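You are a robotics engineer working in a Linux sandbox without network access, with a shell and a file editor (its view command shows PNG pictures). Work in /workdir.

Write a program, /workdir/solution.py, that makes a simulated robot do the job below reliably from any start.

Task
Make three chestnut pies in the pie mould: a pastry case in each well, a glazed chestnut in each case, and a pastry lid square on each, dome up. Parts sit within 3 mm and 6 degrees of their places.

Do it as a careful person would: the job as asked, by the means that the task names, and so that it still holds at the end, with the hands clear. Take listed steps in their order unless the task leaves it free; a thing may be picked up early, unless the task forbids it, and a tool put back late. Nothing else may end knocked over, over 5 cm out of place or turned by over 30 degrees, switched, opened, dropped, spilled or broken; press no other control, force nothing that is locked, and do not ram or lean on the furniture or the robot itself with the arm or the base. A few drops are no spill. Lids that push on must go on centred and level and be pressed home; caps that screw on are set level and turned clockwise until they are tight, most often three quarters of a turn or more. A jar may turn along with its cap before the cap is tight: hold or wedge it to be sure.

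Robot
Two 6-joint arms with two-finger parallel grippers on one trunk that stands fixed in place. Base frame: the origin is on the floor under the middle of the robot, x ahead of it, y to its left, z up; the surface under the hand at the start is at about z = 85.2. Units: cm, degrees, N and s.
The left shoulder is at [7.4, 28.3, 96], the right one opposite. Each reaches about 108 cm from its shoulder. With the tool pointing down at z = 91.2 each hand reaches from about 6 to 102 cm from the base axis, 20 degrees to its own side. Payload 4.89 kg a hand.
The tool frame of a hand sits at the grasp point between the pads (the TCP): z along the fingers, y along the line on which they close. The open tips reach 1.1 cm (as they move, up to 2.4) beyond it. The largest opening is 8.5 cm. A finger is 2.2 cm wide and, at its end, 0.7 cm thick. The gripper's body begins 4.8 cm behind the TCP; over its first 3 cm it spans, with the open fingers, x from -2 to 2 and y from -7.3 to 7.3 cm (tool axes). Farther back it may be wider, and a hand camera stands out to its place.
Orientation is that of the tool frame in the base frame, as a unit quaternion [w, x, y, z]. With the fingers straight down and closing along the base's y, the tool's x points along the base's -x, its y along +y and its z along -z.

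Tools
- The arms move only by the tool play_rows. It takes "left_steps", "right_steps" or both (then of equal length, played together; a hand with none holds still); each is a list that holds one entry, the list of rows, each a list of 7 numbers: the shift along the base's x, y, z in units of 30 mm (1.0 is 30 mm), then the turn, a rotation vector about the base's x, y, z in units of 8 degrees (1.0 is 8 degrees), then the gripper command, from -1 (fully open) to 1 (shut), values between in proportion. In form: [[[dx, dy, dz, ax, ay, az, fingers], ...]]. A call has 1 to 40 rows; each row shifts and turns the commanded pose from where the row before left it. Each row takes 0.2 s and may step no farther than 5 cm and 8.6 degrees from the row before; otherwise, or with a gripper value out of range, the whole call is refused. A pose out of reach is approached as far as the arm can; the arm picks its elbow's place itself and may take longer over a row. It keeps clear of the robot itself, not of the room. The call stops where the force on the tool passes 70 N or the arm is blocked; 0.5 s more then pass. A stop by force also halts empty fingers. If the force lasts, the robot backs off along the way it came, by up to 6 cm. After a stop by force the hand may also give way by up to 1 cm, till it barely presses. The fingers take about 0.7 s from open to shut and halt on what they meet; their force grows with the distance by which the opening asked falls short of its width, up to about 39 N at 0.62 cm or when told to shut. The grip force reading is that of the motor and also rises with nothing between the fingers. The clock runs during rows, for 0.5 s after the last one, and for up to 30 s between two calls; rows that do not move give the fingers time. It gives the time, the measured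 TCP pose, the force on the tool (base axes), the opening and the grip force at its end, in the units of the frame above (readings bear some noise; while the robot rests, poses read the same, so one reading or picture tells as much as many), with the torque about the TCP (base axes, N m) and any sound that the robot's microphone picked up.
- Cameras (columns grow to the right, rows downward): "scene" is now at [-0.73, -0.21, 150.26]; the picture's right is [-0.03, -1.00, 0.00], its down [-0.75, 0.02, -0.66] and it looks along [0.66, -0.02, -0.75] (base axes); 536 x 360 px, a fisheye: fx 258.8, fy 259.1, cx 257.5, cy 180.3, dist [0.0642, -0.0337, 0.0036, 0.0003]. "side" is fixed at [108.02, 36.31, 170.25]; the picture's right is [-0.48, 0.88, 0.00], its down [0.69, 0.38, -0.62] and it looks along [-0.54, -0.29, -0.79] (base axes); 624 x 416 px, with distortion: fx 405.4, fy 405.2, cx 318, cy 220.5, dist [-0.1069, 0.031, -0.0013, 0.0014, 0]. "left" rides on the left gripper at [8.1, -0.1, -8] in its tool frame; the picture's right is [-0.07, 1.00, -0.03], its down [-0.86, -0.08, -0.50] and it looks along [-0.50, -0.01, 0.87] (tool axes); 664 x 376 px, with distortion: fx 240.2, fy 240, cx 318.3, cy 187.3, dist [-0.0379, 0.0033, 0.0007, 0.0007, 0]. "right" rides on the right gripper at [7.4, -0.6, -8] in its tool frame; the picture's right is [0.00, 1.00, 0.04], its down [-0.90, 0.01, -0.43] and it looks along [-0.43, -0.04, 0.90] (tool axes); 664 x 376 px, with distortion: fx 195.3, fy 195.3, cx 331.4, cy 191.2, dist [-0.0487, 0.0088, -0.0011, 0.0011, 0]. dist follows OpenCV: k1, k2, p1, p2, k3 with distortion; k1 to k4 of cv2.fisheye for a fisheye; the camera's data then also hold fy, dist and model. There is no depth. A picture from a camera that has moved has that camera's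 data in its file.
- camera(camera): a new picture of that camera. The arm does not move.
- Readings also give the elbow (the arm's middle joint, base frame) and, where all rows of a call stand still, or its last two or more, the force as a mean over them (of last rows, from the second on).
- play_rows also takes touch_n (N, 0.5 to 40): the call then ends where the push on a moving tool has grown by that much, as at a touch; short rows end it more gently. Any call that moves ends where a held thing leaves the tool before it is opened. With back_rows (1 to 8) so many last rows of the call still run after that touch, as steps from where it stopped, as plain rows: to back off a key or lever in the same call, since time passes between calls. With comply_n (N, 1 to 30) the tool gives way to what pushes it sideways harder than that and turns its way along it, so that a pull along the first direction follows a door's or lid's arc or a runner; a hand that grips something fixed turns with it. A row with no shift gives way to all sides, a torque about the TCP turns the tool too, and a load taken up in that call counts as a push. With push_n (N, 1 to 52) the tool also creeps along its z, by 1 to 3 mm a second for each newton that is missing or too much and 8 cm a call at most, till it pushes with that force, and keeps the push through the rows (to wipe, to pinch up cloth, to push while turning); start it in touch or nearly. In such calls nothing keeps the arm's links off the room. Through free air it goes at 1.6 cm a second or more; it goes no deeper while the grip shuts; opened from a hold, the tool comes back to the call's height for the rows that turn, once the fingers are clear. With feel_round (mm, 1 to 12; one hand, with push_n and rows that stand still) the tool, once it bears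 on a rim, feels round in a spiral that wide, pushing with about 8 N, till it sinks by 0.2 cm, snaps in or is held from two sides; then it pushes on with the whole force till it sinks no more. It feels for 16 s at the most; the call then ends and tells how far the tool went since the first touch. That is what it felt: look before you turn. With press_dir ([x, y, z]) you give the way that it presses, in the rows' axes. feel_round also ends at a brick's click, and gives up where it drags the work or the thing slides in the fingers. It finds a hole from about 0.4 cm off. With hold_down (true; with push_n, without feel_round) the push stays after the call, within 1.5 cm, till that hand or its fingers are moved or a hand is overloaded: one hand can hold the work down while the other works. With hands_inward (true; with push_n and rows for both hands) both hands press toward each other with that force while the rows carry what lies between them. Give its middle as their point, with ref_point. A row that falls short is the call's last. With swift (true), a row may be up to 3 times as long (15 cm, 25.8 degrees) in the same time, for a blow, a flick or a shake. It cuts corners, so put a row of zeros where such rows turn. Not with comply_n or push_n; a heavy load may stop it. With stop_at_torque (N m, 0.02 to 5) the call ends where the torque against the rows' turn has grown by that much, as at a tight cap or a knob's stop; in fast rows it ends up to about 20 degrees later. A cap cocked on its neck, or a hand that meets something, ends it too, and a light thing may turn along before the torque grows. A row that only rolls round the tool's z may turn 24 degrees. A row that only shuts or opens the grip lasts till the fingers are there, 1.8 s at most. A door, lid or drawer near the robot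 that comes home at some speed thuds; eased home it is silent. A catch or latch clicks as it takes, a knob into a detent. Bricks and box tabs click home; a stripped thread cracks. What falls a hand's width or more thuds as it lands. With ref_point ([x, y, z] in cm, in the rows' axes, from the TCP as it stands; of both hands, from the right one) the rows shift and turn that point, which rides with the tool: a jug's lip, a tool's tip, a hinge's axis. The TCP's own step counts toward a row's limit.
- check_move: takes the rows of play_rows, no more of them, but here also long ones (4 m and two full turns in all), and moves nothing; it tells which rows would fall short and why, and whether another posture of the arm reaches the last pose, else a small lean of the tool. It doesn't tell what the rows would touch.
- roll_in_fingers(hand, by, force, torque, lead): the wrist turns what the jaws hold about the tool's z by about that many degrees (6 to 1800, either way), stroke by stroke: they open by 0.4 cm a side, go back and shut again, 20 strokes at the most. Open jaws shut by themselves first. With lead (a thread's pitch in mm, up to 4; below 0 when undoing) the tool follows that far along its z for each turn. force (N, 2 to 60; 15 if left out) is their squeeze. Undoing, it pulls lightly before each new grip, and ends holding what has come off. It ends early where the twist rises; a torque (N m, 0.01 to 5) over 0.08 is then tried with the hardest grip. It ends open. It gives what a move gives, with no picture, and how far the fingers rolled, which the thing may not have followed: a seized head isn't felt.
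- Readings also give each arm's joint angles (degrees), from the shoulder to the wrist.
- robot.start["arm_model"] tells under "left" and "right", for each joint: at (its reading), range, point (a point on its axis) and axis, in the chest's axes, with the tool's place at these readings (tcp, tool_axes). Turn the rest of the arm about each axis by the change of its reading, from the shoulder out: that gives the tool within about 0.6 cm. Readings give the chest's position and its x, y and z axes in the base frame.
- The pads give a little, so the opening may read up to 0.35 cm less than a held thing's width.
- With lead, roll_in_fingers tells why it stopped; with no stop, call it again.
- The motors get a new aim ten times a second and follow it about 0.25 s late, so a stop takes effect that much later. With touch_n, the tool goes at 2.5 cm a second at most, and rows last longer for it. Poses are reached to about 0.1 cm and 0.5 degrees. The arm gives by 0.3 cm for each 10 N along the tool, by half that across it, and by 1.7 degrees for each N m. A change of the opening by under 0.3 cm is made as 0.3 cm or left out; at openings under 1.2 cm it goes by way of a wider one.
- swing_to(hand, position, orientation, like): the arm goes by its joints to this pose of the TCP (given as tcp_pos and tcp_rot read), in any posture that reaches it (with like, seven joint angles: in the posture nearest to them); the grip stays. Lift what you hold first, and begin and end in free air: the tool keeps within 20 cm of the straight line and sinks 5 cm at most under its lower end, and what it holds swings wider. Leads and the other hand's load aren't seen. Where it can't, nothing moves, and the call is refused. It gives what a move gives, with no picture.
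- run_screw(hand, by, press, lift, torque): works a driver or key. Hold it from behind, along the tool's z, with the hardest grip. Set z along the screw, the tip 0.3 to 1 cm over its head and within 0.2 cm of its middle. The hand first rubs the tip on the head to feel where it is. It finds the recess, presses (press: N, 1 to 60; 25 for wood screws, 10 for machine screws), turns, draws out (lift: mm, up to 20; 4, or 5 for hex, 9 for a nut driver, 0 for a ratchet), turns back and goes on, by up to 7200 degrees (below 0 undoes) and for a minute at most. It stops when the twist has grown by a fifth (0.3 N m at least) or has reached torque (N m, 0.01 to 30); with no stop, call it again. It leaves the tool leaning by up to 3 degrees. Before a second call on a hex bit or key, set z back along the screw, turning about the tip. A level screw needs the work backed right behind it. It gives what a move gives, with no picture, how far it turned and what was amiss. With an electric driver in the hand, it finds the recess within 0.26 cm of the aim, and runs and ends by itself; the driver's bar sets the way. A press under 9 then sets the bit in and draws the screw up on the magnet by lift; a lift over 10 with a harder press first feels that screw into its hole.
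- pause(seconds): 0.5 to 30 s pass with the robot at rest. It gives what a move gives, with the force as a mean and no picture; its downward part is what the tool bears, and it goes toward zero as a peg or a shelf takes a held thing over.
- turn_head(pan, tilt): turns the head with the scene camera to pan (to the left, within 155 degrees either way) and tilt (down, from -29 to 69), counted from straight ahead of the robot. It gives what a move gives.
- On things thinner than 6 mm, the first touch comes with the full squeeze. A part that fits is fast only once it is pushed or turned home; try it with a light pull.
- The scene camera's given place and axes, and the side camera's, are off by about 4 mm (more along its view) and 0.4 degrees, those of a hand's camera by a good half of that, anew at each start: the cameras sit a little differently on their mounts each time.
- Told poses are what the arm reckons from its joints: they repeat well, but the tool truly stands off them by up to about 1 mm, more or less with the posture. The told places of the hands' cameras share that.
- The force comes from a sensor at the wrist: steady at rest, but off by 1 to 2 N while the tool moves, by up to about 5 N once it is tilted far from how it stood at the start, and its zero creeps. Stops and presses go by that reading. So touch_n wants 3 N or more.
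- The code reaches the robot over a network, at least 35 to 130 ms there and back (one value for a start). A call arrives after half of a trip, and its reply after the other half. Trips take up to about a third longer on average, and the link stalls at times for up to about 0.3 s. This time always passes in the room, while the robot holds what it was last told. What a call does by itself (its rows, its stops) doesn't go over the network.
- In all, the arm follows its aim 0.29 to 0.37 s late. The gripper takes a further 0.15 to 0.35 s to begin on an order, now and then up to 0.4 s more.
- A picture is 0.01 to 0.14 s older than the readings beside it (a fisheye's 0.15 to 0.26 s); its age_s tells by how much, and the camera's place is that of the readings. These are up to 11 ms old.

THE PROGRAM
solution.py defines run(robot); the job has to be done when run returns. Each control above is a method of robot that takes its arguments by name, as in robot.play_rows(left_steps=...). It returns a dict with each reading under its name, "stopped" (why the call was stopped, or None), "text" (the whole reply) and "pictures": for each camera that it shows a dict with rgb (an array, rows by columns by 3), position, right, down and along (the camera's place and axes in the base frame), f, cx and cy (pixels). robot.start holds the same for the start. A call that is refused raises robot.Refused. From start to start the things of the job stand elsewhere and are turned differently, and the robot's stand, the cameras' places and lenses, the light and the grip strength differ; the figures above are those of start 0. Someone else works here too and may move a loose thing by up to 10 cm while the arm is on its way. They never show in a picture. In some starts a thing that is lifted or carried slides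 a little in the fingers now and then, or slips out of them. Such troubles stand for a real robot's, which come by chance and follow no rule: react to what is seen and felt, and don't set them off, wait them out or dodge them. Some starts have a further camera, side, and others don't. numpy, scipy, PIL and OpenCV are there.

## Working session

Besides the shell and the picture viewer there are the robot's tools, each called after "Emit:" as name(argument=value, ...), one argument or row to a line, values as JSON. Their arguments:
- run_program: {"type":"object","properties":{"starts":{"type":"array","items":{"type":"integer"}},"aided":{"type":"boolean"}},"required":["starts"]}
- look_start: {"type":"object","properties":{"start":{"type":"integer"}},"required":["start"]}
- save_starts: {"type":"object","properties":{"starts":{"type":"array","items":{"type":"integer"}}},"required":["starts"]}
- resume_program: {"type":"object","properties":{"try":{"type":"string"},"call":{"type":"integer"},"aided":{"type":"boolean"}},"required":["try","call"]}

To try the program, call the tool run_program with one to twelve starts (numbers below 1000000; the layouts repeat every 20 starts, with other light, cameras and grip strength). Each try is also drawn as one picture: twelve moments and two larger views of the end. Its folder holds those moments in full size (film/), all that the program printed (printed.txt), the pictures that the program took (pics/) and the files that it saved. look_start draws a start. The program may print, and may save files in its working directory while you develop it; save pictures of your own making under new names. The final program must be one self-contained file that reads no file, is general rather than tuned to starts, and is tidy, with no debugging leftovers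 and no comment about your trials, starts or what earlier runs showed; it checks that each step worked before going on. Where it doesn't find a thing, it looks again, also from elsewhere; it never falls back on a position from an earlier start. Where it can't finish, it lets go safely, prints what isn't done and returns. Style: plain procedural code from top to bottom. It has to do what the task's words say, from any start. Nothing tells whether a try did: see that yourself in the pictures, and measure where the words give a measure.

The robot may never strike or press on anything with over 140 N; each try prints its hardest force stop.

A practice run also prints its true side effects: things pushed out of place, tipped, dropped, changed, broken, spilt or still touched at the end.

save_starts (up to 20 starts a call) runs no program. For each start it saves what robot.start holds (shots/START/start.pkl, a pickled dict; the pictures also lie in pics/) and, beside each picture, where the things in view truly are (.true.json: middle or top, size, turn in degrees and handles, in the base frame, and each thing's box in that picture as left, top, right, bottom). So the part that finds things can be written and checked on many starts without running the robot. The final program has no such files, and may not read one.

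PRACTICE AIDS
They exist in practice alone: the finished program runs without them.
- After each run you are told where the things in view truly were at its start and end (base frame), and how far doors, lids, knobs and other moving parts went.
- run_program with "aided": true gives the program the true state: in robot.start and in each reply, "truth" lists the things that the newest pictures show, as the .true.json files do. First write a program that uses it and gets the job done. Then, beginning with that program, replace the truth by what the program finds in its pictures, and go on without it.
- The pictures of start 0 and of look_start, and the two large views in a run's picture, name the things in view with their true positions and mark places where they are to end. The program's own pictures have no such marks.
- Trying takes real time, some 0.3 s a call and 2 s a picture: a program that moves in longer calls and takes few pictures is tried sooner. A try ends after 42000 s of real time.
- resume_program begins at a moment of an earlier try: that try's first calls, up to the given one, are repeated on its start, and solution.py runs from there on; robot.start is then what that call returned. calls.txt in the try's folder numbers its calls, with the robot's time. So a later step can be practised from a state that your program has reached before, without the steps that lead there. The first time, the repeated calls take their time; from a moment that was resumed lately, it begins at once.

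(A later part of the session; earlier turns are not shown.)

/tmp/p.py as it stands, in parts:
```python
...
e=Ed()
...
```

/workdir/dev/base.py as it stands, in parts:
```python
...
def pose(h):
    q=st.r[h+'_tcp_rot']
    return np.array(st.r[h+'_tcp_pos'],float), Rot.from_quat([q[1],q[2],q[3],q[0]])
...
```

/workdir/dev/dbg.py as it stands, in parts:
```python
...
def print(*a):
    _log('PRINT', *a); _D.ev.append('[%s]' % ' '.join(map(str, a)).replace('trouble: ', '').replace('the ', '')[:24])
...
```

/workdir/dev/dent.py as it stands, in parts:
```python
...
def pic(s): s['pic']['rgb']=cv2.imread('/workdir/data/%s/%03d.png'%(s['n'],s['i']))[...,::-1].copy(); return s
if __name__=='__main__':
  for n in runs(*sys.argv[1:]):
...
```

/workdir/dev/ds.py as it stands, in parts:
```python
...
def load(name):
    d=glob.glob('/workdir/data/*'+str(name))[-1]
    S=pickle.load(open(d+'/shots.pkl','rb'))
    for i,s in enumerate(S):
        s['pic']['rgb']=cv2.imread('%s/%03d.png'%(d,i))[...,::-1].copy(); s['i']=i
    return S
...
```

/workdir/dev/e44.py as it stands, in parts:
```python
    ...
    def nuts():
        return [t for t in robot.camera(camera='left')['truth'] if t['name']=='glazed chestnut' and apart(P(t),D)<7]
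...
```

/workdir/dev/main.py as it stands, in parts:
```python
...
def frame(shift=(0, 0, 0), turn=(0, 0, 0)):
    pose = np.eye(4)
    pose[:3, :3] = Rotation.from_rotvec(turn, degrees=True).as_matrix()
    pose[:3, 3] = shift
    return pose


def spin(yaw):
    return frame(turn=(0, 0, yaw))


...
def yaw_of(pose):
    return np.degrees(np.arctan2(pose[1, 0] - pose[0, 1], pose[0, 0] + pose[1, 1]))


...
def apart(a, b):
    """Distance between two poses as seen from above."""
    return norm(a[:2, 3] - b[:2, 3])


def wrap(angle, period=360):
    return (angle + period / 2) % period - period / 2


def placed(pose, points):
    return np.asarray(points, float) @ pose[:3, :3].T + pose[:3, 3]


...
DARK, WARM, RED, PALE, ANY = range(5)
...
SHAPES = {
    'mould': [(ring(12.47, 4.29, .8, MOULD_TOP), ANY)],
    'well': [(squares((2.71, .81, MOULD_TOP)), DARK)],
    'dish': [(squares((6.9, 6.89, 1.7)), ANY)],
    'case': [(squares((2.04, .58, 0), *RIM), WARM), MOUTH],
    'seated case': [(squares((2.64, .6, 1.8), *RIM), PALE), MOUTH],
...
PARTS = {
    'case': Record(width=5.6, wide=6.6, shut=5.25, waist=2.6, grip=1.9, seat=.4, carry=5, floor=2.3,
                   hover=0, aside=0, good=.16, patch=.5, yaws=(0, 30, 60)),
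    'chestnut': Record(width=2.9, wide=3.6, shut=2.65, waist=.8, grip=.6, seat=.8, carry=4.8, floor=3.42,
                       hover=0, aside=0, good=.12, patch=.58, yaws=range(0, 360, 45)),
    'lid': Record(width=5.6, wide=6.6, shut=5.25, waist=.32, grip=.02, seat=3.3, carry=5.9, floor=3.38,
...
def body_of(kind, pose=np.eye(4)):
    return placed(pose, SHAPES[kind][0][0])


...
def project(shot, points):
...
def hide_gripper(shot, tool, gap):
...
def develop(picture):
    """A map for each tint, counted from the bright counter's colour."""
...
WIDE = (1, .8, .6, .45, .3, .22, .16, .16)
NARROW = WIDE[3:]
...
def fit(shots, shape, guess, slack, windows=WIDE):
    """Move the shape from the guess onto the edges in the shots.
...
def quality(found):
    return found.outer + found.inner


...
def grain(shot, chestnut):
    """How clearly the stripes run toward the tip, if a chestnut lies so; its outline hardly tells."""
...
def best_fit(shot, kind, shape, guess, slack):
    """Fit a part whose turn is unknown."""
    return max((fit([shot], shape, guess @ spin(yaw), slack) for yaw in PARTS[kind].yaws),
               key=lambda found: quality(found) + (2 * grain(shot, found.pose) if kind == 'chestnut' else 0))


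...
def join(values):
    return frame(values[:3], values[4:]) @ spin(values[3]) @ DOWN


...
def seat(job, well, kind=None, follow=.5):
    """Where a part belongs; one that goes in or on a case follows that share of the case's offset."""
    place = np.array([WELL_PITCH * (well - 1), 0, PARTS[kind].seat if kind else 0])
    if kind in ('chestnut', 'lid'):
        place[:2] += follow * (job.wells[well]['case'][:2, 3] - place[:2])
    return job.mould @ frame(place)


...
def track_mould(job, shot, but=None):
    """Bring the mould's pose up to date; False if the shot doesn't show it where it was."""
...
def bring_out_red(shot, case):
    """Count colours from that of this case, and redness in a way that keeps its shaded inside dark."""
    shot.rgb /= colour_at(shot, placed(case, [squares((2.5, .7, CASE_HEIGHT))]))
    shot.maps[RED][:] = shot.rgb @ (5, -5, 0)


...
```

```bash
cd /workdir && grep -v "  pic\| track " runs/068_start522/log.txt | awk '$1>130 && $1<640' | cut -c1-200 | grep -v "grip [12]\.[0-5]" | head -120
```

```text
135    STOP stopped in row 14 (left hand): the held thing left the tool; the comma [-0.2, 0.5, 0.1] <62.87 6.09 93.52 y-22.8 t0.2> 5.25 0.1
138    grip 5.25 5.25 0.1 [-0.3, 0.6, 0.2] <62.87 6.09 93.54 y-22.8 t0.2> err [-0.01  0.05 -0.01]
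141    grip 4.95 4.92 0.0 [-0.5, 0.5, 0.3] <62.87 6.09 93.54 y-22.8 t0.2> err [-0.01  0.05 -0.01]
141 PUT_BACK  case
143    grip 4.95 4.92 0.1 [-0.4, 0.4, 0.2] <62.87 6.09 93.54 y-22.8 t0.2> err [-0.01  0.05 -0.01]
145    grip 4.65 4.65 0.1 [-0.4, 0.5, 0.4] <62.87 6.09 93.54 y-22.8 t0.2> err [-0.01  0.05 -0.01]
145 PRINT trouble: a case slipped out of the fingers
145    place  -> False
145 REVIEW  case
147    inspect ('case', 0) <-0.08 -0.02 0.40 y89.8 t0.0>  84.98 y-23.1 t0.6> o1.00 i0.97 s1.00 TRUE [-0.01 -0.09  0.05 -0.15  0.  ]
147    check  -> True
148    inspect ('case', 1) <0.00 -0.04 0.40 y0.5 t0.0> 85.00 y-112.5 t0.8> o0.99 i0.94 s1.00 TRUE [0.   0.   0.05 0.86 0.  ]
148    check  -> True
150    inspect ('case', 2) <-0.02 -0.05 0.40 y90.0 t0.0>  84.97 y-22.9 t0.6> o0.99 i0.96 s1.00 TRUE [ 0.05  0.    0.05 -0.15  0.  ]
150    check  -> True
150 REVIEW  case
152    inspect ('case', 0) <-0.08 -0.02 0.40 y89.7 t0.0>  84.97 y-23.1 t0.7> o0.99 i0.97 s1.00 TRUE [-0.01 -0.09  0.05 -0.19  0.  ]
152    check  -> True
154    inspect ('case', 1) <0.00 -0.04 0.40 y0.5 t0.0> 84.99 y-112.3 t0.6> o0.99 i0.97 s1.00 TRUE [ 0.   -0.    0.05  0.84  0.  ]
154    check  -> True
156    inspect ('case', 2) <-0.03 -0.05 0.40 y0.1 t0.0> 84.99 y-112.8 t0.8> o1.00 i0.96 s1.00 TRUE [ 0.05  0.    0.05 -0.15  0.  ]
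156    check  -> True
164    spot_parts chestnut -> [<45.97 11.34 85.06 y-160.2 t0.0> o0.92 i0.92 s1.00, <47.00 16.72 85.06 y-82.7 t0.0> o0.92 i0.92 s1.00, <50.69 11.63 85.06 y-81.5 t0.0> o0.89 i0.89 s1.00]
164 BRING  chestnut [(46 11 0.72), (47 17 0.72), (51 12 0.69)]
170    spot_parts chestnut -> [<46.42 16.24 85.19 y153.9 t0.0> o0.99 i0.99 s1.00, <45.57 11.06 85.15 y177.5 t0.0> o0.99 i0.99 s1.00, <49.96 11.26 85.12 y85.9 t0.0> o0.99 i0.99 s1.00]
170 PICK  chestnut way(left c1 <46.42 16.24 85.19 y153.9 t0.0> q270 lean0 w2) 
175    spot_dish  -> <47.48 14.97 84.56 y-0.0 t0.0>
178    grip 3.60 3.65 0.1 [-0.2, 0.4, 0.2] <46.37 16.22 91.19 y63.8 t0.2> err [-0.05 -0.02  0.03]
185    grip 2.65 2.95 10.8 [-0.4, 0.2, 0.8] <46.47 16.22 88.12 y64.8 t0.1> err [ 0.02 -0.   -0.02]
185 PLACE  chestnut way(left c1 <46.42 16.24 85.19 y153.9 t0.0> q270 lean0 w2)
191    in_hand <-0.07 0.02 0.13 y-0.1 t0.0>  o0.89 i0.89 s0.63 2.95 11.1
199    grip 3.60 3.65 0.0 [-0.4, 0.0, 0.2] <56.66 -8.57 90.44 y-22.8 t0.4> err [0.03 0.03 0.06]
200    place  -> True
202    inspect ('chestnut', 2) <0.37 0.01 0.80 y166.8 t0.0> 85.36 y-179.1 t0.0> o0.61 i0.61 s1.00 TRUE [ 0.36  0.03  0.05 -3.14  0.  ]
202 NUDGE  2 <56.41 -9.44 85.36 y54.0 t0.0> 0 0.39
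216    inspect ('chestnut', 2) <-0.02 -0.02 0.80 y178.2 t0.0> 85.36 y-169.0 t0.0> o0.59 i0.59 s1.00 TRUE [ 0.05  0.    0.05 -3.16  0.  ]
216    check  -> True
216 BRING  chestnut [(46 11 1.00), (50 11 1.00)]
219    spot_parts chestnut -> [<49.97 11.27 85.13 y83.4 t0.0> o0.99 i0.99 s1.00, <45.60 11.06 85.16 y177.1 t0.0> o0.99 i0.99 s1.00]
219    spot_parts lid -> []
219 PICK  chestnut way(left c0 <49.97 11.27 85.13 y83.4 t0.0> q270 lean0 w1) 
222    spot_dish  -> <47.58 14.88 84.56 y-0.0 t0.0>
222 DRAW_INWARD  <49.96 11.26 85.16 y84.0 t0.0> <47.58 14.88 84.56 y-0.0 t0.0>
225    grip 3.60 3.65 0.1 [-0.5, -0.1, 0.6] <49.98 11.22 91.14 y-6.5 t0.3> err [ 0.01 -0.05 -0.02]
233    grip 2.65 2.75 3.8 [0.3, -0.1, 1.1] <49.69 11.66 88.33 y-56.5 t0.3> err [ 0.01 -0.02  0.04]
237    STOP stopped in row 3 (left hand): the force on the tool changed by as much [0.2, 1.4, 5.5] <49.66 11.73 88.60 y-56.5 t0.2> 2.65 11.8
240    grip 3.60 3.65 0.0 [-0.4, 0.2, 0.4] <49.66 11.72 88.61 y-56.5 t0.3> err [ 1.15 -1.74  0.22]
242 BRING  chestnut [(46 11 1.00), (50 11 1.00)]
245    spot_parts chestnut -> [<45.49 11.09 85.17 y179.4 t0.0> o0.99 i0.99 s1.00, <49.91 11.22 85.13 y86.3 t0.0> o0.99 i0.99 s1.00]
245    spot_parts lid -> []
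245 PICK  chestnut way(left c0 <49.91 11.22 85.13 y86.3 t0.0> q270 lean0 w1) 
248    spot_dish  -> <47.59 14.88 84.56 y0.0 t0.0>
248 DRAW_INWARD  <49.91 11.19 85.11 y87.4 t0.0> <47.59 14.88 84.56 y0.0 t0.0>
251    grip 3.60 3.65 0.1 [0.0, 0.3, 0.1] <49.87 11.19 91.09 y-4.0 t0.3> err [-0.04 -0.03 -0.07]
259    grip 2.65 2.85 4.6 [0.5, 0.4, 2.6] <49.71 11.58 88.25 y-58.2 t0.1> err [ 0.07 -0.03  0.01]
261    STOP stopped in row 3 (left hand): the force on the tool changed by as much [-0.7, 1.5, 3.8] <49.57 11.76 88.38 y-58.2 t0.2> 2.75 2.8
263    grip 3.60 3.65 0.1 [-0.4, -0.4, 0.2] <49.57 11.75 88.39 y-58.2 t0.1> err [ 1.06 -1.68  0.07]
265 BRING  chestnut [(45 11 1.00), (50 11 1.00)]
269    spot_parts chestnut -> [<45.35 11.07 85.16 y177.2 t0.0> o0.99 i0.99 s1.00, <49.67 11.37 85.16 y87.0 t0.0> o0.98 i0.98 s1.00]
269    spot_parts lid -> []
269 PICK  chestnut way(left c0 <49.67 11.37 85.16 y87.0 t0.0> q270 lean0 w1) 
272    spot_dish  -> <47.58 14.89 84.56 y-0.0 t0.0>
272 DRAW_INWARD  <49.67 11.33 85.16 y86.7 t0.0> <47.58 14.89 84.56 y-0.0 t0.0>
274    grip 3.60 3.67 0.1 [-0.2, 0.1, 0.8] <49.69 11.36 91.10 y-2.9 t0.3> err [ 0.02 -0.01 -0.06]
283    STOP stopped in row 1 (left hand): the held thing left the tool; the comman [-0.4, -0.2, 0.4] <49.45 11.75 88.21 y-59.5 t0.2> 3.6 1.4
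284    STOP stopped in row 1 (left hand): the held thing left the tool; the comman [-0.3, 0.3, 1.3] <49.44 11.76 88.43 y-59.5 t0.3> 2.73 4.6
285    grip 2.65 2.73 4.5 [-0.2, -0.1, 1.0] <49.44 11.76 88.43 y-59.5 t0.3> err [0.03 0.   0.14]
287    STOP stopped in row 6 (left hand): the force on the tool changed by as much [-1.0, 1.0, 1.9] <48.83 12.90 88.59 y-59.5 t0.3> 2.65 1.6
289    grip 3.60 3.6 0.1 [0.4, 0.0, 1.5] <48.84 12.80 88.52 y-59.5 t0.3> err [ 0.38 -0.63 -0.01]
290 BRING  chestnut [(45 11 1.00), (49 12 1.00)]
294    spot_parts chestnut -> [<45.03 11.00 85.17 y178.8 t0.0> o0.99 i0.99 s1.00, <48.97 12.21 85.17 y89.0 t0.0> o0.99 i0.99 s1.00]
294    spot_parts lid -> []
294 PICK  chestnut way(left c0 <48.97 12.21 85.17 y89.0 t0.0> q270 lean0 w1) 
297    spot_dish  -> <47.52 14.87 84.56 y0.0 t0.0>
300    grip 3.60 3.6 0.1 [-0.2, 0.4, 0.4] <48.92 12.15 91.10 y-1.1 t0.2> err [-0.05 -0.06 -0.06]
307    grip 2.65 2.95 10.6 [-0.3, 0.0, 0.4] <48.97 12.16 88.17 y0.5 t0.2> err [-0.   -0.04 -0.  ]
307 PLACE  chestnut way(left c0 <48.97 12.21 85.17 y89.0 t0.0> q270 lean0 w1)
312    in_hand <-0.09 0.01 0.12 y-0.1 t0.0>  o0.89 i0.89 s0.61 2.95 11.0
320    grip 3.60 3.65 0.0 [-0.2, 0.1, 0.2] <59.75 -1.05 90.45 y-22.8 t0.3> err [-0.03 -0.01  0.07]
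321    place  -> True
323    inspect ('chestnut', 1) <0.37 0.06 0.80 y167.9 t0.0>  85.36 y179.5 t0.0> o0.65 i0.65 s1.00 TRUE [0.32 0.02 0.05 1.82 0.  ]
323 NUDGE  1 <59.61 -1.90 85.36 y55.1 t0.0> 0 0.38
337    inspect ('chestnut', 1) <-0.11 -0.00 0.80 y-172.1 t0.0> 85.36 y-164.4 t0.0> o0.68 i0.68 s1.00 TRUE [0.   0.   0.05 1.83 0.  ]
337    check  -> True
337 BRING  chestnut [(45 11 1.00)]
339    spot_parts chestnut -> [<45.06 10.97 85.08 y179.9 t0.0> o0.98 i0.98 s1.00]
339 PICK  chestnut way(left c0 <45.06 10.97 85.08 y179.9 t0.0> q90 lean0 w0) 
344    spot_dish  -> <47.44 14.85 84.56 y0.0 t0.0>
344 DRAW_INWARD  <45.06 10.98 85.10 y178.6 t0.0> <47.44 14.85 84.56 y0.0 t0.0>
348    grip 3.60 3.55 0.0 [0.0, 0.2, 0.1] <45.08 11.00 91.19 y-90.2 t0.3> err [0.02 0.03 0.03]
360    grip 2.65 2.85 8.1 [-0.3, 0.3, 0.3] <45.33 11.40 88.27 y58.6 t0.3> err [ 0.01 -0.    0.04]
364    grip 3.60 3.6 0.0 [0.1, -0.3, 0.4] <46.53 13.41 88.34 y58.6 t0.3> err [-0.02  0.   -0.  ]
366 BRING  chestnut [(45 11 1.00)]
371    spot_parts chestnut -> [<46.35 12.92 85.16 y-179.8 t0.0> o0.99 i0.99 s1.00]
371 PICK  chestnut way(left c0 <46.35 12.92 85.16 y-179.8 t0.0> q90 lean0 w0) 
376    spot_dish  -> <47.44 14.85 84.56 y0.0 t0.0>
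379    grip 3.60 3.67 0.1 [-0.2, 0.2, 0.6] <46.32 12.92 91.21 y-89.8 t0.3> err [-0.03 -0.    0.05]
386    grip 2.65 2.95 10.8 [-0.4, 0.4, 0.4] <46.42 12.90 88.16 y-89.8 t0.3> err [ 0.05 -0.03  0.06]
386 PLACE  chestnut way(left c0 <46.35 12.92 85.16 y-179.8 t0.0> q90 lean0 w0)
391    in_hand <-0.08 -0.01 -0.09 y-0.1 t0.0>  o0.91 i0.91 s0.62 2.92 10.6
399    grip 3.60 3.65 0.1 [-0.5, 0.2, 0.4] <62.85 5.45 90.44 y-22.7 t0.2> err [-0.06 -0.03  0.05]
401    place  -> True
403    inspect ('chestnut', 0) <-0.13 0.06 0.80 y-19.1 t0.0> 85.36 y-136.3 t0.0> o0.56 i0.56 s1.00 TRUE [ -0.05  -0.     0.05 -17.16   0.  ]
403 NUDGE  0 <62.95 6.12 85.36 y-131.9 t0.0> 180 0.09
417    inspect ('chestnut', 0) <0.10 0.05 0.80 y78.5 t0.0> 85.36 y-156.2 t0.0> o0.55 i0.55 s1.00 TRUE [  0.18  -0.02   0.05 -17.15   0.  ]
417 NUDGE  0 <62.84 5.91 85.36 y-34.4 t0.0> 0 0.15
430    inspect ('chestnut', 0) <0.27 0.08 0.80 y-36.9 t0.0> 85.36 y-149.8 t0.0> o0.62 i0.62 s1.00 TRUE [  0.18  -0.02   0.05 -17.16   0.  ]
430 NUDGE  0 <62.79 5.75 85.36 y-149.8 t0.0> 0 0.50
446    inspect ('chestnut', 0) <-0.16 0.07 0.80 y73.8 t0.0> 85.36 y-158.6 t0.0> o0.49 i0.49 s1.00 TRUE [ -0.23  -0.08   0.05 -16.16   0.  ]
446 NUDGE  0 <62.97 6.15 85.36 y-39.0 t0.0> 180 0.03
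461    inspect ('chestnut', 0) <0.35 0.06 0.80 y-37.9 t0.0> 85.36 y-150.7 t0.0> o0.63 i0.63 s1.00 TRUE [  0.31  -0.07   0.05 -16.17   0.  ]
461 NUDGE  0 <62.77 5.69 85.36 y-150.7 t0.0> 0 0.49
476    inspect ('chestnut', 0) <-0.22 0.01 0.80 y-21.9 t0.0> 85.36 y-134.7 t0.0> o0.62 i0.62 s1.00 TRUE [ -0.14  -0.04   0.05 -16.17   0.  ]
476 NUDGE  0 <62.96 6.22 85.36 y-134.7 t0.0> 180 -0.18
489    inspect ('chestnut', 0) <-0.04 -0.02 0.80 y2.0 t0.0> 85.36 y-156.7 t0.0> o0.47 i0.47 s1.00 TRUE [ -0.23  -0.08   0.05 -16.15   0.  ]
489    check  -> True
489 REVIEW  chestnut
490    inspect ('chestnut', 0) <-0.23 0.00 0.80 y78.9 t0.0> 85.36 y-157.8 t0.0> o0.49 i0.49 s1.00 TRUE [ -0.23  -0.08   0.05 -16.15   0.  ]
490 NUDGE  0 <62.94 6.24 85.36 y-33.9 t0.0> 180 0.18
506    inspect ('chestnut', 0) <0.51 -0.06 0.80 y-16.1 t0.0> 85.36 y-147.2 t0.0> o0.64 i0.64 s1.00 TRUE [  0.53  -0.08   0.05 -17.18   0.  ]
```

```bash
cd /workdir && grep -v "  pic\| track \| grip " runs/068_start526/log.txt | cut -c1-260 | head -50
```

```text
7 FIND_MOULD 
11    spot_mould  -> <53.92 31.44 85.00 y81.1 t0.0> o0.89 i0.98 s1.00
11    spot_parts case -> [<53.74 7.54 85.50 y3.1 t0.0> o0.59 i0.45 s1.00]
11 BRING  case [(54 8 0.45), (18 3 0.20)]
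11 CALIBRATE 
11 FOLLOW_MOULD 
15    spot_mould  -> <53.64 31.25 83.74 y81.4 t0.0> o0.48 i0.95 s1.00
38    STOP stopped in row 12 (left hand): the force on the tool changed by as muc [-0.1, 0.0, 0.6] <52.20 23.17 88.02 y-8.8 t0.1> 6.84 1.0
38    calibrated <53.45 31.28 84.09 y81.4 t0.0> [-0.01 -0.05 -0.32]
42    spot_parts case -> [<43.29 8.37 83.47 y30.4 t9.1> o0.77 i0.26 s0.93]
42    spot_parts lid -> [<42.75 8.22 84.84 y29.0 t0.5> o0.99 i0.97 s0.93, <53.71 7.37 84.89 y1.9 t0.1> o0.99 i0.95 s1.00]
44    spot_parts case -> [<34.48 8.56 83.66 y22.7 t7.1> o0.67 i0.26 s1.00]
44    spot_parts lid -> [<34.02 8.52 84.99 y21.3 t1.0> o0.98 i0.85 s1.00, <42.74 8.29 85.01 y29.2 t0.9> o0.99 i0.76 s1.00, <53.68 7.41 85.01 y91.5 t0.9> o0.99 i0.59 s1.00]
44    stray None
44 BRING  case [(18 3 0.20)]
48    spot_parts case -> []
48    spot_parts lid -> []
51    spot_parts case -> []
51    spot_parts lid -> [<33.74 8.69 85.03 y21.5 t1.1> o0.98 i0.40 s1.00]
51    stray <29.27 8.38 88.59 y0.0 t0.0>
51    stray None
51 SURVEY  case <29.27 8.38 88.59 y0.0 t0.0> []
66    stray <33.10 8.71 86.09 y0.0 t0.0>
66    stray <33.80 8.66 85.59 y0.0 t0.0>
66    survey [29.27  8.38 88.59] (none true t8 d46.7)
66 BRING  case [(52 23 1.00), (53 31 1.00), (55 39 1.00)]
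76    spot_parts chestnut -> [<35.87 34.64 84.99 y-73.6 t0.0> o0.93 i0.93 s1.00]
76    stray None
76 BRING  case [(52 23 1.00), (55 39 1.00)]
80    spot_parts case -> [<49.15 55.49 84.79 y78.5 t0.6> o0.93 i0.92 s1.00]
80    spot_parts chestnut -> [<35.92 34.72 85.01 y-74.6 t0.0> o0.94 i0.94 s1.00]
80    spot_parts lid -> []
80    stray None
80 BRING  case [(52 23 1.00)]
82    spot_parts case -> []
82    spot_parts lid -> []
84    spot_parts case -> []
84    spot_parts lid -> [<42.83 8.36 84.91 y28.8 t0.2> o0.98 i0.67 s1.00, <53.82 7.46 84.87 y2.2 t0.6> o0.98 i0.52 s1.00]
84    stray <52.48 10.43 88.59 y0.0 t0.0>
84    stray None
84 SURVEY  case <52.48 10.43 88.59 y0.0 t0.0> []
100    stray <53.81 7.51 85.59 y0.0 t0.0>
100    stray <53.76 7.46 85.59 y0.0 t0.0>
100    survey [52.48 10.43 88.59] (none true t0 d45.3)
108    spot_parts case -> [<37.90 55.62 84.59 y33.1 t0.0> o0.95 i0.92 s1.00, <49.23 55.71 84.59 y79.7 t0.0> o0.90 i0.78 s1.00, <26.26 54.86 84.59 y31.7 t0.0> o0.77 i0.80 s1.00]
108 BRING  case [(38 56 0.92), (49 56 0.78), (26 55 0.80), (42 10 0.10), (34 10 0.10)]
111    spot_parts case -> [<26.62 54.84 84.47 y31.0 t7.3> o0.96 i0.97 s1.00, <37.96 55.50 84.73 y33.0 t0.6> o0.99 i0.94 s1.00, <49.22 55.58 84.70 y-11.5 t0.2> o0.96 i0.94 s0.72]
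111    spot_parts lid -> [<37.98 55.54 86.78 y32.7 t1.6> o0.97 i0.14 s1.00]
111 PICK  case way(left c0 <37.96 55.50 84.73 y33.0 t0.0> q0 lean0 w0) 
123 PLACE  case way(left c0 <37.96 55.50 84.73 y33.0 t0.0> q0 lean0 w0)
```

```bash
cd /workdir && cat > dev/t68.py <<'EOF'
import sys,re,glob,numpy as np
np.set_printoptions(precision=2,suppress=True,linewidth=200)
num=lambda s:list(map(float,re.findall(r'-?\d+\.?\d*',s)))
A=[]
for f in sorted(g for p in sys.argv[1:] for g in glob.glob('runs/%s*/log.txt'%p)):
    R=[]
    for l in open(f):
        if "inspect ('chestnut'" in l and 'TRUE [' in l and ') <' in l:
            T=num(l[l.index('TRUE'):]); S=num(l[l.index('<'):l.index('>')]); o=float(re.search(r' o(\d\.\d+)',l).group(1))
            R.append((S[0]-T[0],S[1]-T[1],o,(S[3]-T[3]+45)%90-45))
    if R:
        R=np.array(R); A.append(R); e=np.hypot(R[:,0],R[:,1]); print(f[5:18],len(R),'mean',R[:,:3].mean(0),'rms %.2f max %.2f'%(np.sqrt((e**2).mean()),e.max()),'yaw rms %.0f'%np.sqrt((R[:,3]**2).mean()))
A=np.vstack(A); e=np.hypot(A[:,0],A[:,1]); print(len(A),A.std(0),np.percentile(e,(50,90,99)))
EOF
python dev/t68.py 04 05 06; grep "pic.*inspect" runs/068_start522/log.txt | awk '$1>400 && $1<560' | tr '\n' ';'
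```

```text
042_start313/ 11 mean [-0.09 -0.03  0.77] rms 0.11 max 0.14 yaw rms 6
042_start410/ 8 mean [ 0.07 -0.1   0.69] rms 0.13 max 0.16 yaw rms 5
042_start411/ 11 mean [-0.01  0.04  0.72] rms 0.06 max 0.13 yaw rms 4
042_start504/ 13 mean [-0.06 -0.01  0.84] rms 0.07 max 0.10 yaw rms 4
043_start412/ 13 mean [ 0.01 -0.04  0.83] rms 0.07 max 0.11 yaw rms 6
043_start417/ 8 mean [0.06 0.09 0.7 ] rms 0.12 max 0.17 yaw rms 4
043_start419/ 11 mean [-0.04 -0.    0.75] rms 0.08 max 0.13 yaw rms 5
044_start417/ 2 mean [0.08 0.12 0.72] rms 0.15 max 0.16 yaw rms 6
053_start703/ 14 mean [-0.01 -0.04  0.85] rms 0.09 max 0.14 yaw rms 3
053_start707/ 10 mean [-0.05 -0.06  0.82] rms 0.10 max 0.17 yaw rms 6
053_start713/ 11 mean [0.02 0.02 0.87] rms 0.05 max 0.08 yaw rms 3
061_start900/ 12 mean [-0.01  0.08  0.75] rms 0.10 max 0.17 yaw rms 8
061_start913/ 15 mean [-0.02  0.07  0.76] rms 0.11 max 0.17 yaw rms 8
061_start916/ 11 mean [0.03 0.01 0.79] rms 0.05 max 0.10 yaw rms 5
064_start913/ 5 mean [-0.08  0.03  0.79] rms 0.12 max 0.17 yaw rms 8
065_start913/ 6 mean [-0.13  0.04  0.78] rms 0.15 max 0.21 yaw rms 4
066_start913/ 9 mean [-0.09  0.07  0.74] rms 0.12 max 0.17 yaw rms 6
067_start913/ 6 mean [-0.02  0.06  0.77] rms 0.11 max 0.16 yaw rms 10
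068_start520/ 10 mean [-0.01 -0.    0.82] rms 0.04 max 0.06 yaw rms 6
068_start521/ 15 mean [-0.02 -0.04  0.77] rms 0.10 max 0.19 yaw rms 8
068_start522/ 24 mean [-0.01  0.06  0.6 ] rms 0.13 max 0.21 yaw rms 12
068_start523/ 16 mean [-0.    0.09  0.79] rms 0.11 max 0.16 yaw rms 6
068_start524/ 16 mean [-0.05  0.01  0.68] rms 0.08 max 0.13 yaw rms 4
068_start525/ 12 mean [0.09 0.04 0.87] rms 0.12 max 0.19 yaw rms 4
068_start526/ 11 mean [-0.03  0.01  0.79] rms 0.07 max 0.13 yaw rms 5
068_start527/ 17 mean [-0.01 -0.07  0.83] rms 0.08 max 0.12 yaw rms 5
068_start533/ 20 mean [-0.04  0.09  0.69] rms 0.11 max 0.14 yaw rms 6
068_start536/ 14 mean [-0.   -0.02  0.76] rms 0.04 max 0.08 yaw rms 4
331 [0.06 0.07 0.11 6.2 ] [0.08 0.14 0.2 ]
403   pic 44 inspect;417   pic 45 inspect;430   pic 46 inspect;446   pic 47 inspect;461   pic 48 inspect;476   pic 49 inspect;489   pic 50 inspect;490   pic 51 inspect;506   pic 52 inspect;521   pic 53 inspect;523   pic 54 inspect;525   pic 55 inspect;539   pic 56 inspect;554   pic 57 inspect;
```

```bash
cd /workdir && cat > dev/t69.py <<'EOF'
import sys,time; sys.path.insert(0,'dev')
import glob,pickle,cv2,numpy as np
from main import *
np.set_printoptions(precision=2,suppress=True,linewidth=200)
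d='data/'+sys.argv[1]; S=pickle.load(open(d+'/shots.pkl','rb')); well=int(sys.argv[2]); cols=[]
for i in map(int,sys.argv[3:]):
    s=S[i]; s['pic']['rgb']=cv2.imread('%s/%03d.png'%(d,i))[...,::-1].copy()
    shot=develop(s['pic']); shot.eye=shot.eye@s['mount']; hide_gripper(shot,s['tool'],s['gap'])
    job=Record(mould=s['mould'],wells=s['wells']); track_mould(job,shot,but=well)
    bring_out_red(shot, job.mould @ job.wells[well]['case'])
    for yaw in PARTS['chestnut'].yaws:
        f=fit([shot],SHAPES['chestnut'],seat(job,well,'chestnut')@spin(yaw),(1,1,0,0,0,40)); r=inv(seat(job,well))@f.pose
        print(i,r[:2,3],'%.0f q%.2f g%.2f'%(yaw_of(r),quality(f),grain(shot,f.pose)),end=' | ')
    print()
    f=best_fit(shot,'chestnut',SHAPES['chestnut'],seat(job,well,'chestnut'),(1,1,0,0,0,40))
    u=project(shot,placed(seat(job,well),(0,0,2))).round().astype(int); K=5; h=45
    crop=lambda a:cv2.resize(a[u[1]-h:u[1]+h,u[0]-h:u[0]+h],None,fx=K,fy=K,interpolation=cv2.INTER_CUBIC)
    im=crop(s['pic']['rgb'][...,::-1]); m=cv2.cvtColor(np.clip(crop(shot.maps[RED])*150+60,0,255).astype(np.uint8),cv2.COLOR_GRAY2BGR)
    T=min([t for t in s['truth'] if t['name'].endswith('chestnut')],key=lambda t:norm(t['centre']-f.pose[:3,3]))
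    for p,c in ((f.pose,(0,255,0)),(frame([*T['centre'][:2],f.pose[2,3]])@spin(T['yaw']),(0,0,255))):
        cv2.polylines(m,[cv2.convexHull(((project(shot,body_of('chestnut',p))-u+h+.5)*K-.5).round().astype(np.int32))],True,c,1)
    cols.append(np.vstack([im,m]))
cv2.imwrite('v/nut.png',np.hstack(cols))
EOF
python dev/t69.py 068_start522 0 44 47 50 51
```

```text
44 [-0.15  0.06] -18 q1.24 g0.35 | 44 [-0.02  0.1 ] 65 q1.18 g0.13 | 44 [-0.23 -0.01] 95 q1.27 g0.12 | 44 [-0.06 -0.09] 120 q1.11 g0.07 | 44 [ 0.07 -0.1 ] -175 q1.10 g0.09 | 44 [-0.1  -0.08] -143 q1.14 g0.10 | 44 [ 0.08 -0.12] -106 q1.01 g0.11 | 44 [-0.08  0.07] -26 q1.13 g0.40 | 
47 [-0.06  0.05] 1 q0.97 g0.20 | 47 [-0.08  0.11] 65 q1.04 g0.12 | 47 [-0.18  0.07] 74 q1.03 g0.18 | 47 [-0.15 -0.11] 125 q0.94 g0.03 | 47 [ 0.   -0.11] -172 q0.93 g0.10 | 47 [-0.22 -0.06] -144 q1.13 g0.10 | 47 [-0.07 -0.04] -94 q0.86 g0.19 | 47 [0.05 0.06] -46 q0.97 g0.14 | 
50 [-0.04 -0.02] 2 q1.15 g0.18 | 50 [0.25 0.09] 51 q1.06 g0.08 | 50 [-0.14 -0.15] 116 q1.13 g0.07 | 50 [-0.12 -0.16] 120 q1.16 g0.06 | 50 [ 0.02 -0.11] -173 q0.98 g0.08 | 50 [ 0.05 -0.15] -125 q1.12 g0.12 | 50 [-0.06 -0.14] -96 q0.82 g0.15 | 50 [0.09 0.07] -48 q0.98 g0.13 | 
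51 [-0.1   0.02] 11 q1.05 g0.15 | 51 [-0.05  0.08] 61 q0.94 g0.11 | 51 [-0.23 -0.  ] 79 q1.23 g0.16 | 51 [-0.19 -0.14] 131 q1.07 g0.05 | 51 [-0.04 -0.11] -179 q1.03 g0.14 | 51 [-0.15 -0.14] -139 q1.14 g0.15 | 51 [-0.06 -0.12] -99 q0.90 g0.13 | 51 [-0.05  0.05] -42 q1.05 g0.21 | 
```

View /workdir/v/nut.png

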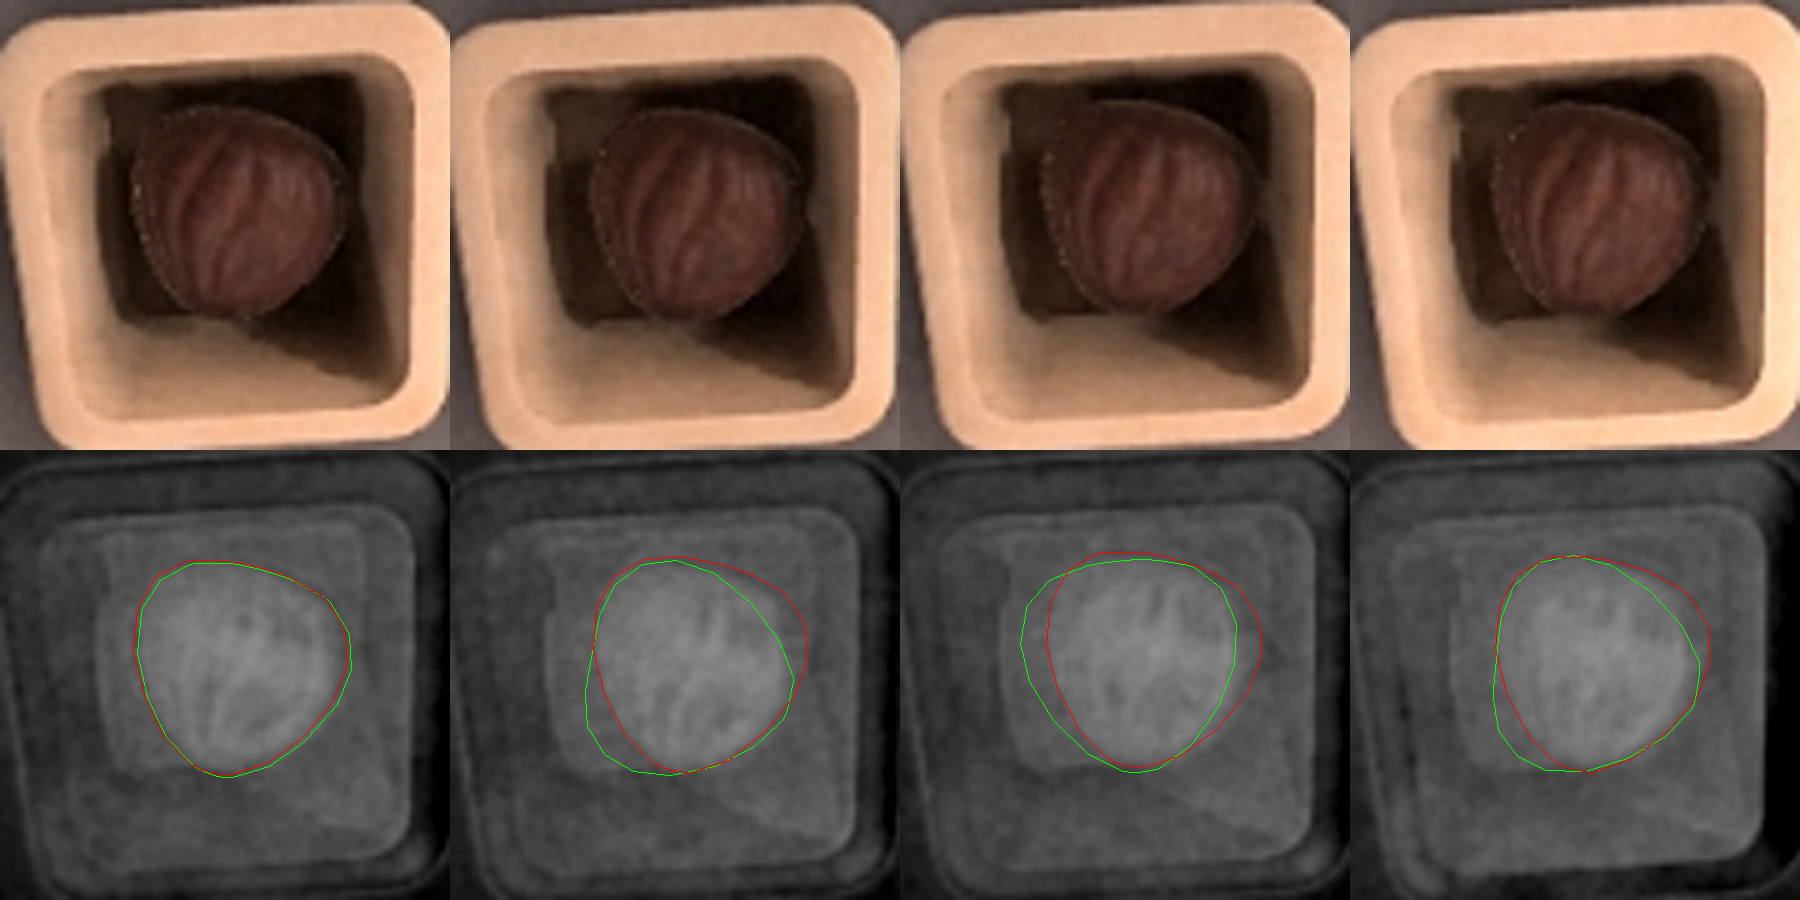

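```bash
cd /workdir && nproc && cat > dev/t70.py <<'EOF'
import sys,time; sys.path.insert(0,'dev')
import glob,pickle,cv2,numpy as np
from main import *
D=[]
for d in sorted(glob.glob('data/0*')):
    try: S=pickle.load(open(d+'/shots.pkl','rb'))
    except Exception: continue
    n=0
    for i,s in enumerate(S):
        if not isinstance(s,dict) or s.get('tag')!='inspect' or not s.get('truth') or 'wells' not in s or not all('case' in w for w in s['wells']): continue
        job=Record(mould=s['mould'],wells=s['wells'])
        s['pic']['rgb']=cv2.imread('%s/%03d.png'%(d,i))[...,::-1].copy()
        shot=develop(s['pic']); shot.eye=shot.eye@s['mount']; hide_gripper(shot,s['tool'],s['gap'])
        at=s['tool']@frame((8-.27*15,0,7)); well=min(range(3),key=lambda w:apart(seat(job,w),at))
        near=lambda k:[t for t in s['truth'] if t['name'].endswith(k) and norm(t['centre'][:2]-seat(job,well)[:2,3])<(1.5 if k=='chestnut' else 5.5)]
        M=[t for t in s['truth'] if t['name']=='pie mould']
        if near('lid') or len(near('chestnut'))!=1 or near('chestnut')[0]['tilt']>3 or not M or not track_mould(job,shot,but=well): continue
        case=fit([shot],SHAPES['seated case'],job.mould@job.wells[well]['case'],(1,1,0,0,0,40),NARROW).pose
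        T=near('chestnut')[0]; job.wells[well]['case']=inv(job.mould)@case; st=seat(job,well,'chestnut')
        u=project(shot,placed(st,(0,0,1))).round().astype(int); h=70
        if u.min()<h or u[1]+h>376: continue
        lens={k:v for k,v in s['pic'].items() if k!='rgb'}; lens['cx']-=u[0]-h; lens['cy']-=u[1]-h
        c=lambda a:a[u[1]-h:u[1]+h,u[0]-h:u[0]+h].copy()
        D.append(dict(run=d[5:],i=i,well=well,shot=Record(eye=shot.eye,lens=lens,rgb=c(shot.rgb),maps=[c(m) for m in shot.maps],free=c(shot.free)),case=case,seat=st,true=frame([*T['centre'][:2],st[2,3]])@spin(T['yaw']))); n+=1
    if n: print(d[5:],n,end='; ')
pickle.dump(D,open('data/nuts.pkl','wb')); print(len(D))
EOF
python dev/t70.py
```

```text
2
019_start200 18; 024_start200 16; 024_start201 17; 024_start208 23; 024_start219 13; 026_start203 39; 026_start205 39; 026_start208 39; 027_start302 12; 027_start304 11; 027_start306 10; 027_start307 4; 027_start309 9; 027_start310 12; 027_start311 10; 027_start312 9; 027_start313 12; 027_start317 11; 031_start400 21; 031_start405 15; 031_start414 11; 031_start418 11; 033_start415 7; 033_start416 20; 033_start418 14; 034_start415 9; 042_start313 11; 042_start410 8; 042_start411 11; 042_start504 13; 043_start412 19; 043_start417 9; 043_start419 16; 044_start417 2; 053_start703 20; 053_start707 14; 053_start713 15; 061_start900 12; 061_start913 15; 061_start916 11; 064_start913 7; 065_start913 20; 066_start913 16; 067_start913 6; 068_start520 10; 068_start521 15; 068_start522 27; 068_start523 16; 068_start524 16; 068_start525 12; 068_start526 11; 068_start527 17; 068_start533 21; 068_start536 14; 796
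```

```bash
cd /workdir && cat > dev/t71.py <<'EOF'
import os; os.environ['OMP_NUM_THREADS']=os.environ['OPENBLAS_NUM_THREADS']='1'
import sys,time,copy; sys.path.insert(0,'dev')
import pickle,cv2,numpy as np
cv2.setNumThreads(1)
from main import *
from multiprocessing import Pool
np.set_printoptions(precision=3,suppress=True,linewidth=200)
D=pickle.load(open('data/nuts.pkl','rb'))
def one(a):
    k,w,step,win,gam=a; d=D[k]; shot=copy.deepcopy(d['shot']); bring_out_red(shot,d['case']); shot.maps[RED][:]=(shot.rgb+.02)**gam@np.float32(w)
    out=[]
    for yaw in range(0,360,step):
        f=fit([shot],SHAPES['chestnut'],d['seat']@spin(yaw),(1,1,0,0,0,40),WIDE[win:])
        out.append(np.r_[(f.pose-d['true'])[:2,3],wrap(yaw_of(f.pose)-yaw_of(d['true'])),quality(f),grain(shot,f.pose)])
    return np.array(out)
def report(name,R):
    for g in (2,4):
        B=np.array([r[(r[:,3]+g*r[:,4]).argmax()] for r in R]); ok=abs(B[:,2])<25
        keys=np.array(['%s%d'%(d['run'],0) for d in D])
        for k in set(keys):
            m=keys==k
            if (m&ok).any(): B[m,:2]-=np.median(B[m&ok,:2],0)
        e=norm(B[:,:2],axis=1); print(name,'g',g,'yawbad',(~ok).sum(),'yaw rms %.1f'%B[ok,2].std(),'e',np.percentile(e,(50,90,97,99)),'>.15:',(e>.15).sum(),'q %.2f'%B[:,3].mean(),flush=True)
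    return B,e,ok
if __name__=='__main__':
  with Pool(2) as p:
    for v in eval(sys.argv[1]):
        R=p.map(one,[(k,*v) for k in range(len(D))]); B,e,ok=report(str(v),R)
        print('   ',' '.join('%s:%d'%(D[k]['run'].replace('_start','/'),D[k]['i']) for k in np.where(~ok|(e>.15))[0]))
EOF
time python dev/t71.py "[((5,-5,0),45,0,1),((8,-8,0),45,0,1),((6,-8,2),45,0,1),((6,-10,4),45,0,1)]"
```

```text
((5, -5, 0), 45, 0, 1) g 2 yawbad 12 yaw rms 5.4 e [0.047 0.096 0.128 0.28 ] >.15: 14 q 1.61
((5, -5, 0), 45, 0, 1) g 4 yawbad 14 yaw rms 5.5 e [0.047 0.098 0.132 0.278] >.15: 15 q 1.60
    024/219:27 024/219:28 026/205:48 026/205:52 027/306:48 027/307:28 027/317:43 031/400:62 031/400:107 031/400:109 043/412:63 068/522:45 068/522:47 068/522:50 068/522:51 068/522:97 068/533:33
((8, -8, 0), 45, 0, 1) g 2 yawbad 12 yaw rms 5.5 e [0.047 0.096 0.127 0.187] >.15: 12 q 1.64
((8, -8, 0), 45, 0, 1) g 4 yawbad 9 yaw rms 5.8 e [0.047 0.094 0.131 0.169] >.15: 14 q 1.63
    024/219:27 026/205:48 026/205:52 027/306:48 027/307:28 027/317:43 031/400:62 031/400:107 043/412:63 068/522:47 068/522:50 068/522:51 068/522:56 068/522:73 068/522:97 068/533:33
((6, -8, 2), 45, 0, 1) g 2 yawbad 6 yaw rms 6.0 e [0.046 0.09  0.128 0.173] >.15: 12 q 1.64
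((6, -8, 2), 45, 0, 1) g 4 yawbad 7 yaw rms 6.2 e [0.047 0.091 0.129 0.174] >.15: 12 q 1.63
    024/219:27 026/203:43 026/205:35 026/205:48 026/205:52 027/306:48 027/306:50 027/307:28 031/400:108 043/412:63 065/913:117 067/913:28 068/533:33
((6, -10, 4), 45, 0, 1) g 2 yawbad 13 yaw rms 6.1 e [0.047 0.098 0.145 0.318] >.15: 21 q 1.62
((6, -10, 4), 45, 0, 1) g 4 yawbad 13 yaw rms 6.4 e [0.047 0.1   0.16  0.378] >.15: 27 q 1.61
    024/200:31 024/200:71 024/201:50 024/219:27 026/203:25 026/203:35 026/203:36 026/203:43 026/205:35 026/205:48 026/205:51 026/205:52 026/205:63 027/306:48 027/306:50 027/306:51 027/307:29 027/312:30 027/317:43 031/400:61 031/400:90 043/412:63 043/419:41 066/913:78 066/913:107 067/913:28 068/536:33 068/536:44
real	1m16.627s
user	2m23.800s
sys	0m0.356s
```

```bash
cd /workdir && time python dev/t71.py "[((8,-10,2),45,0,1),((8,-10,2),30,0,1),((8,-10,2),30,2,1),((12,-15,3),30,0,1),((8,-9.7,2),30,0,1),((8,-10,2),30,0,.75),((8,-10,2),30,0,1.3),((8,-9,1),30,0,1),((8,-10,2),20,0,1)]"
```

```text
((8, -10, 2), 45, 0, 1) g 2 yawbad 8 yaw rms 5.8 e [0.046 0.095 0.126 0.185] >.15: 15 q 1.65
((8, -10, 2), 45, 0, 1) g 4 yawbad 7 yaw rms 6.1 e [0.047 0.094 0.124 0.173] >.15: 11 q 1.64
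    024/219:27 026/205:48 026/205:52 027/306:48 027/306:50 027/307:28 031/400:108 043/412:63 065/913:117 068/523:25 068/533:33
((8, -10, 2), 30, 0, 1) g 2 yawbad 5 yaw rms 5.2 e [0.045 0.093 0.124 0.151] >.15: 9 q 1.66
((8, -10, 2), 30, 0, 1) g 4 yawbad 7 yaw rms 5.2 e [0.044 0.094 0.13  0.154] >.15: 10 q 1.65
    024/219:27 026/205:48 026/205:52 027/306:50 027/307:28 027/312:30 027/313:28 031/400:65 031/400:90 031/400:108 043/412:63
((8, -10, 2), 30, 2, 1) g 2 yawbad 19 yaw rms 5.9 e [0.047 0.099 0.169 0.38 ] >.15: 30 q 1.64
((8, -10, 2), 30, 2, 1) g 4 yawbad 18 yaw rms 5.9 e [0.047 0.102 0.204 0.39 ] >.15: 36 q 1.62
    024/200:31 024/200:71 024/201:42 024/201:45 024/201:50 024/219:27 024/219:28 024/219:37 026/205:24 026/205:48 027/302:32 027/304:34 027/304:40 027/306:41 027/306:48 027/306:50 027/307:28 027/311:44 027/313:33 031/400:61 031/400:65 031/400:90 031/400:104 031/400:108 031/400:109 031/405:48 031/405:58 031/414:150 033/415:47 033/416:75 033/416:85 034/415:34 042/410:25 043/412:63 061/900:42 068/521:40
((12, -15, 3), 30, 0, 1) g 2 yawbad 6 yaw rms 5.5 e [0.046 0.091 0.128 0.159] >.15: 11 q 1.67
((12, -15, 3), 30, 0, 1) g 4 yawbad 8 yaw rms 5.4 e [0.046 0.092 0.13  0.189] >.15: 11 q 1.65
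    024/219:27 026/205:48 026/205:52 027/307:28 027/312:30 027/313:28 031/400:90 031/400:109 033/418:106 043/412:63 043/419:48 061/900:36
((8, -9.7, 2), 30, 0, 1) g 2 yawbad 6 yaw rms 5.5 e [0.046 0.094 0.125 0.159] >.15: 11 q 1.66
((8, -9.7, 2), 30, 0, 1) g 4 yawbad 12 yaw rms 5.5 e [0.046 0.097 0.137 0.218] >.15: 18 q 1.65
    024/200:31 024/200:71 024/201:50 024/219:27 026/205:35 026/205:48 026/205:51 026/205:52 026/205:59 027/306:50 027/306:51 027/309:25 027/312:30 031/400:61 031/400:65 031/400:108 033/415:118 042/410:25 043/412:63 068/536:44
((8, -10, 2), 30, 0, 0.75) g 2 yawbad 0 yaw rms 5.0 e [0.044 0.091 0.124 0.143] >.15: 6 q 1.64
((8, -10, 2), 30, 0, 0.75) g 4 yawbad 1 yaw rms 5.1 e [0.045 0.092 0.125 0.147] >.15: 7 q 1.64
    024/219:27 027/306:50 027/307:28 027/309:25 031/400:107 043/412:63 068/522:55
((8, -10, 2), 30, 0, 1.3) g 2 yawbad 14 yaw rms 5.6 e [0.047 0.096 0.141 0.316] >.15: 21 q 1.65
((8, -10, 2), 30, 0, 1.3) g 4 yawbad 21 yaw rms 5.7 e [0.046 0.099 0.168 0.408] >.15: 31 q 1.63
    024/200:31 024/200:71 024/201:45 024/201:50 024/201:51 024/219:27 024/219:28 026/205:27 026/205:34 026/205:35 026/205:48 026/205:52 026/205:63 027/306:50 027/307:28 027/309:38 027/312:30 027/313:28 031/400:61 031/400:90 031/400:108 031/400:109 031/405:51 033/415:118 033/418:113 034/415:34 043/412:61 043/412:63 061/900:36 061/900:42 061/900:46 065/913:107 068/521:40 068/536:44
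((8, -9, 1), 30, 0, 1) g 2 yawbad 8 yaw rms 5.1 e [0.045 0.094 0.129 0.165] >.15: 10 q 1.65
((8, -9, 1), 30, 0, 1) g 4 yawbad 5 yaw rms 5.1 e [0.045 0.094 0.13  0.151] >.15: 9 q 1.64
    024/219:27 026/205:48 026/205:52 027/307:28 027/309:25 027/313:28 031/400:109 043/412:63 065/913:154 067/913:46
((8, -10, 2), 20, 0, 1) g 2 yawbad 5 yaw rms 5.4 e [0.046 0.092 0.125 0.151] >.15: 10 q 1.66
((8, -10, 2), 20, 0, 1) g 4 yawbad 5 yaw rms 5.6 e [0.046 0.093 0.13  0.156] >.15: 11 q 1.64
    024/219:27 026/205:48 026/205:52 026/205:63 027/306:50 027/307:28 027/309:38 031/400:108 031/400:109 042/410:25 043/412:63
real	4m18.040s
user	8m6.447s
sys	0m0.327s
```

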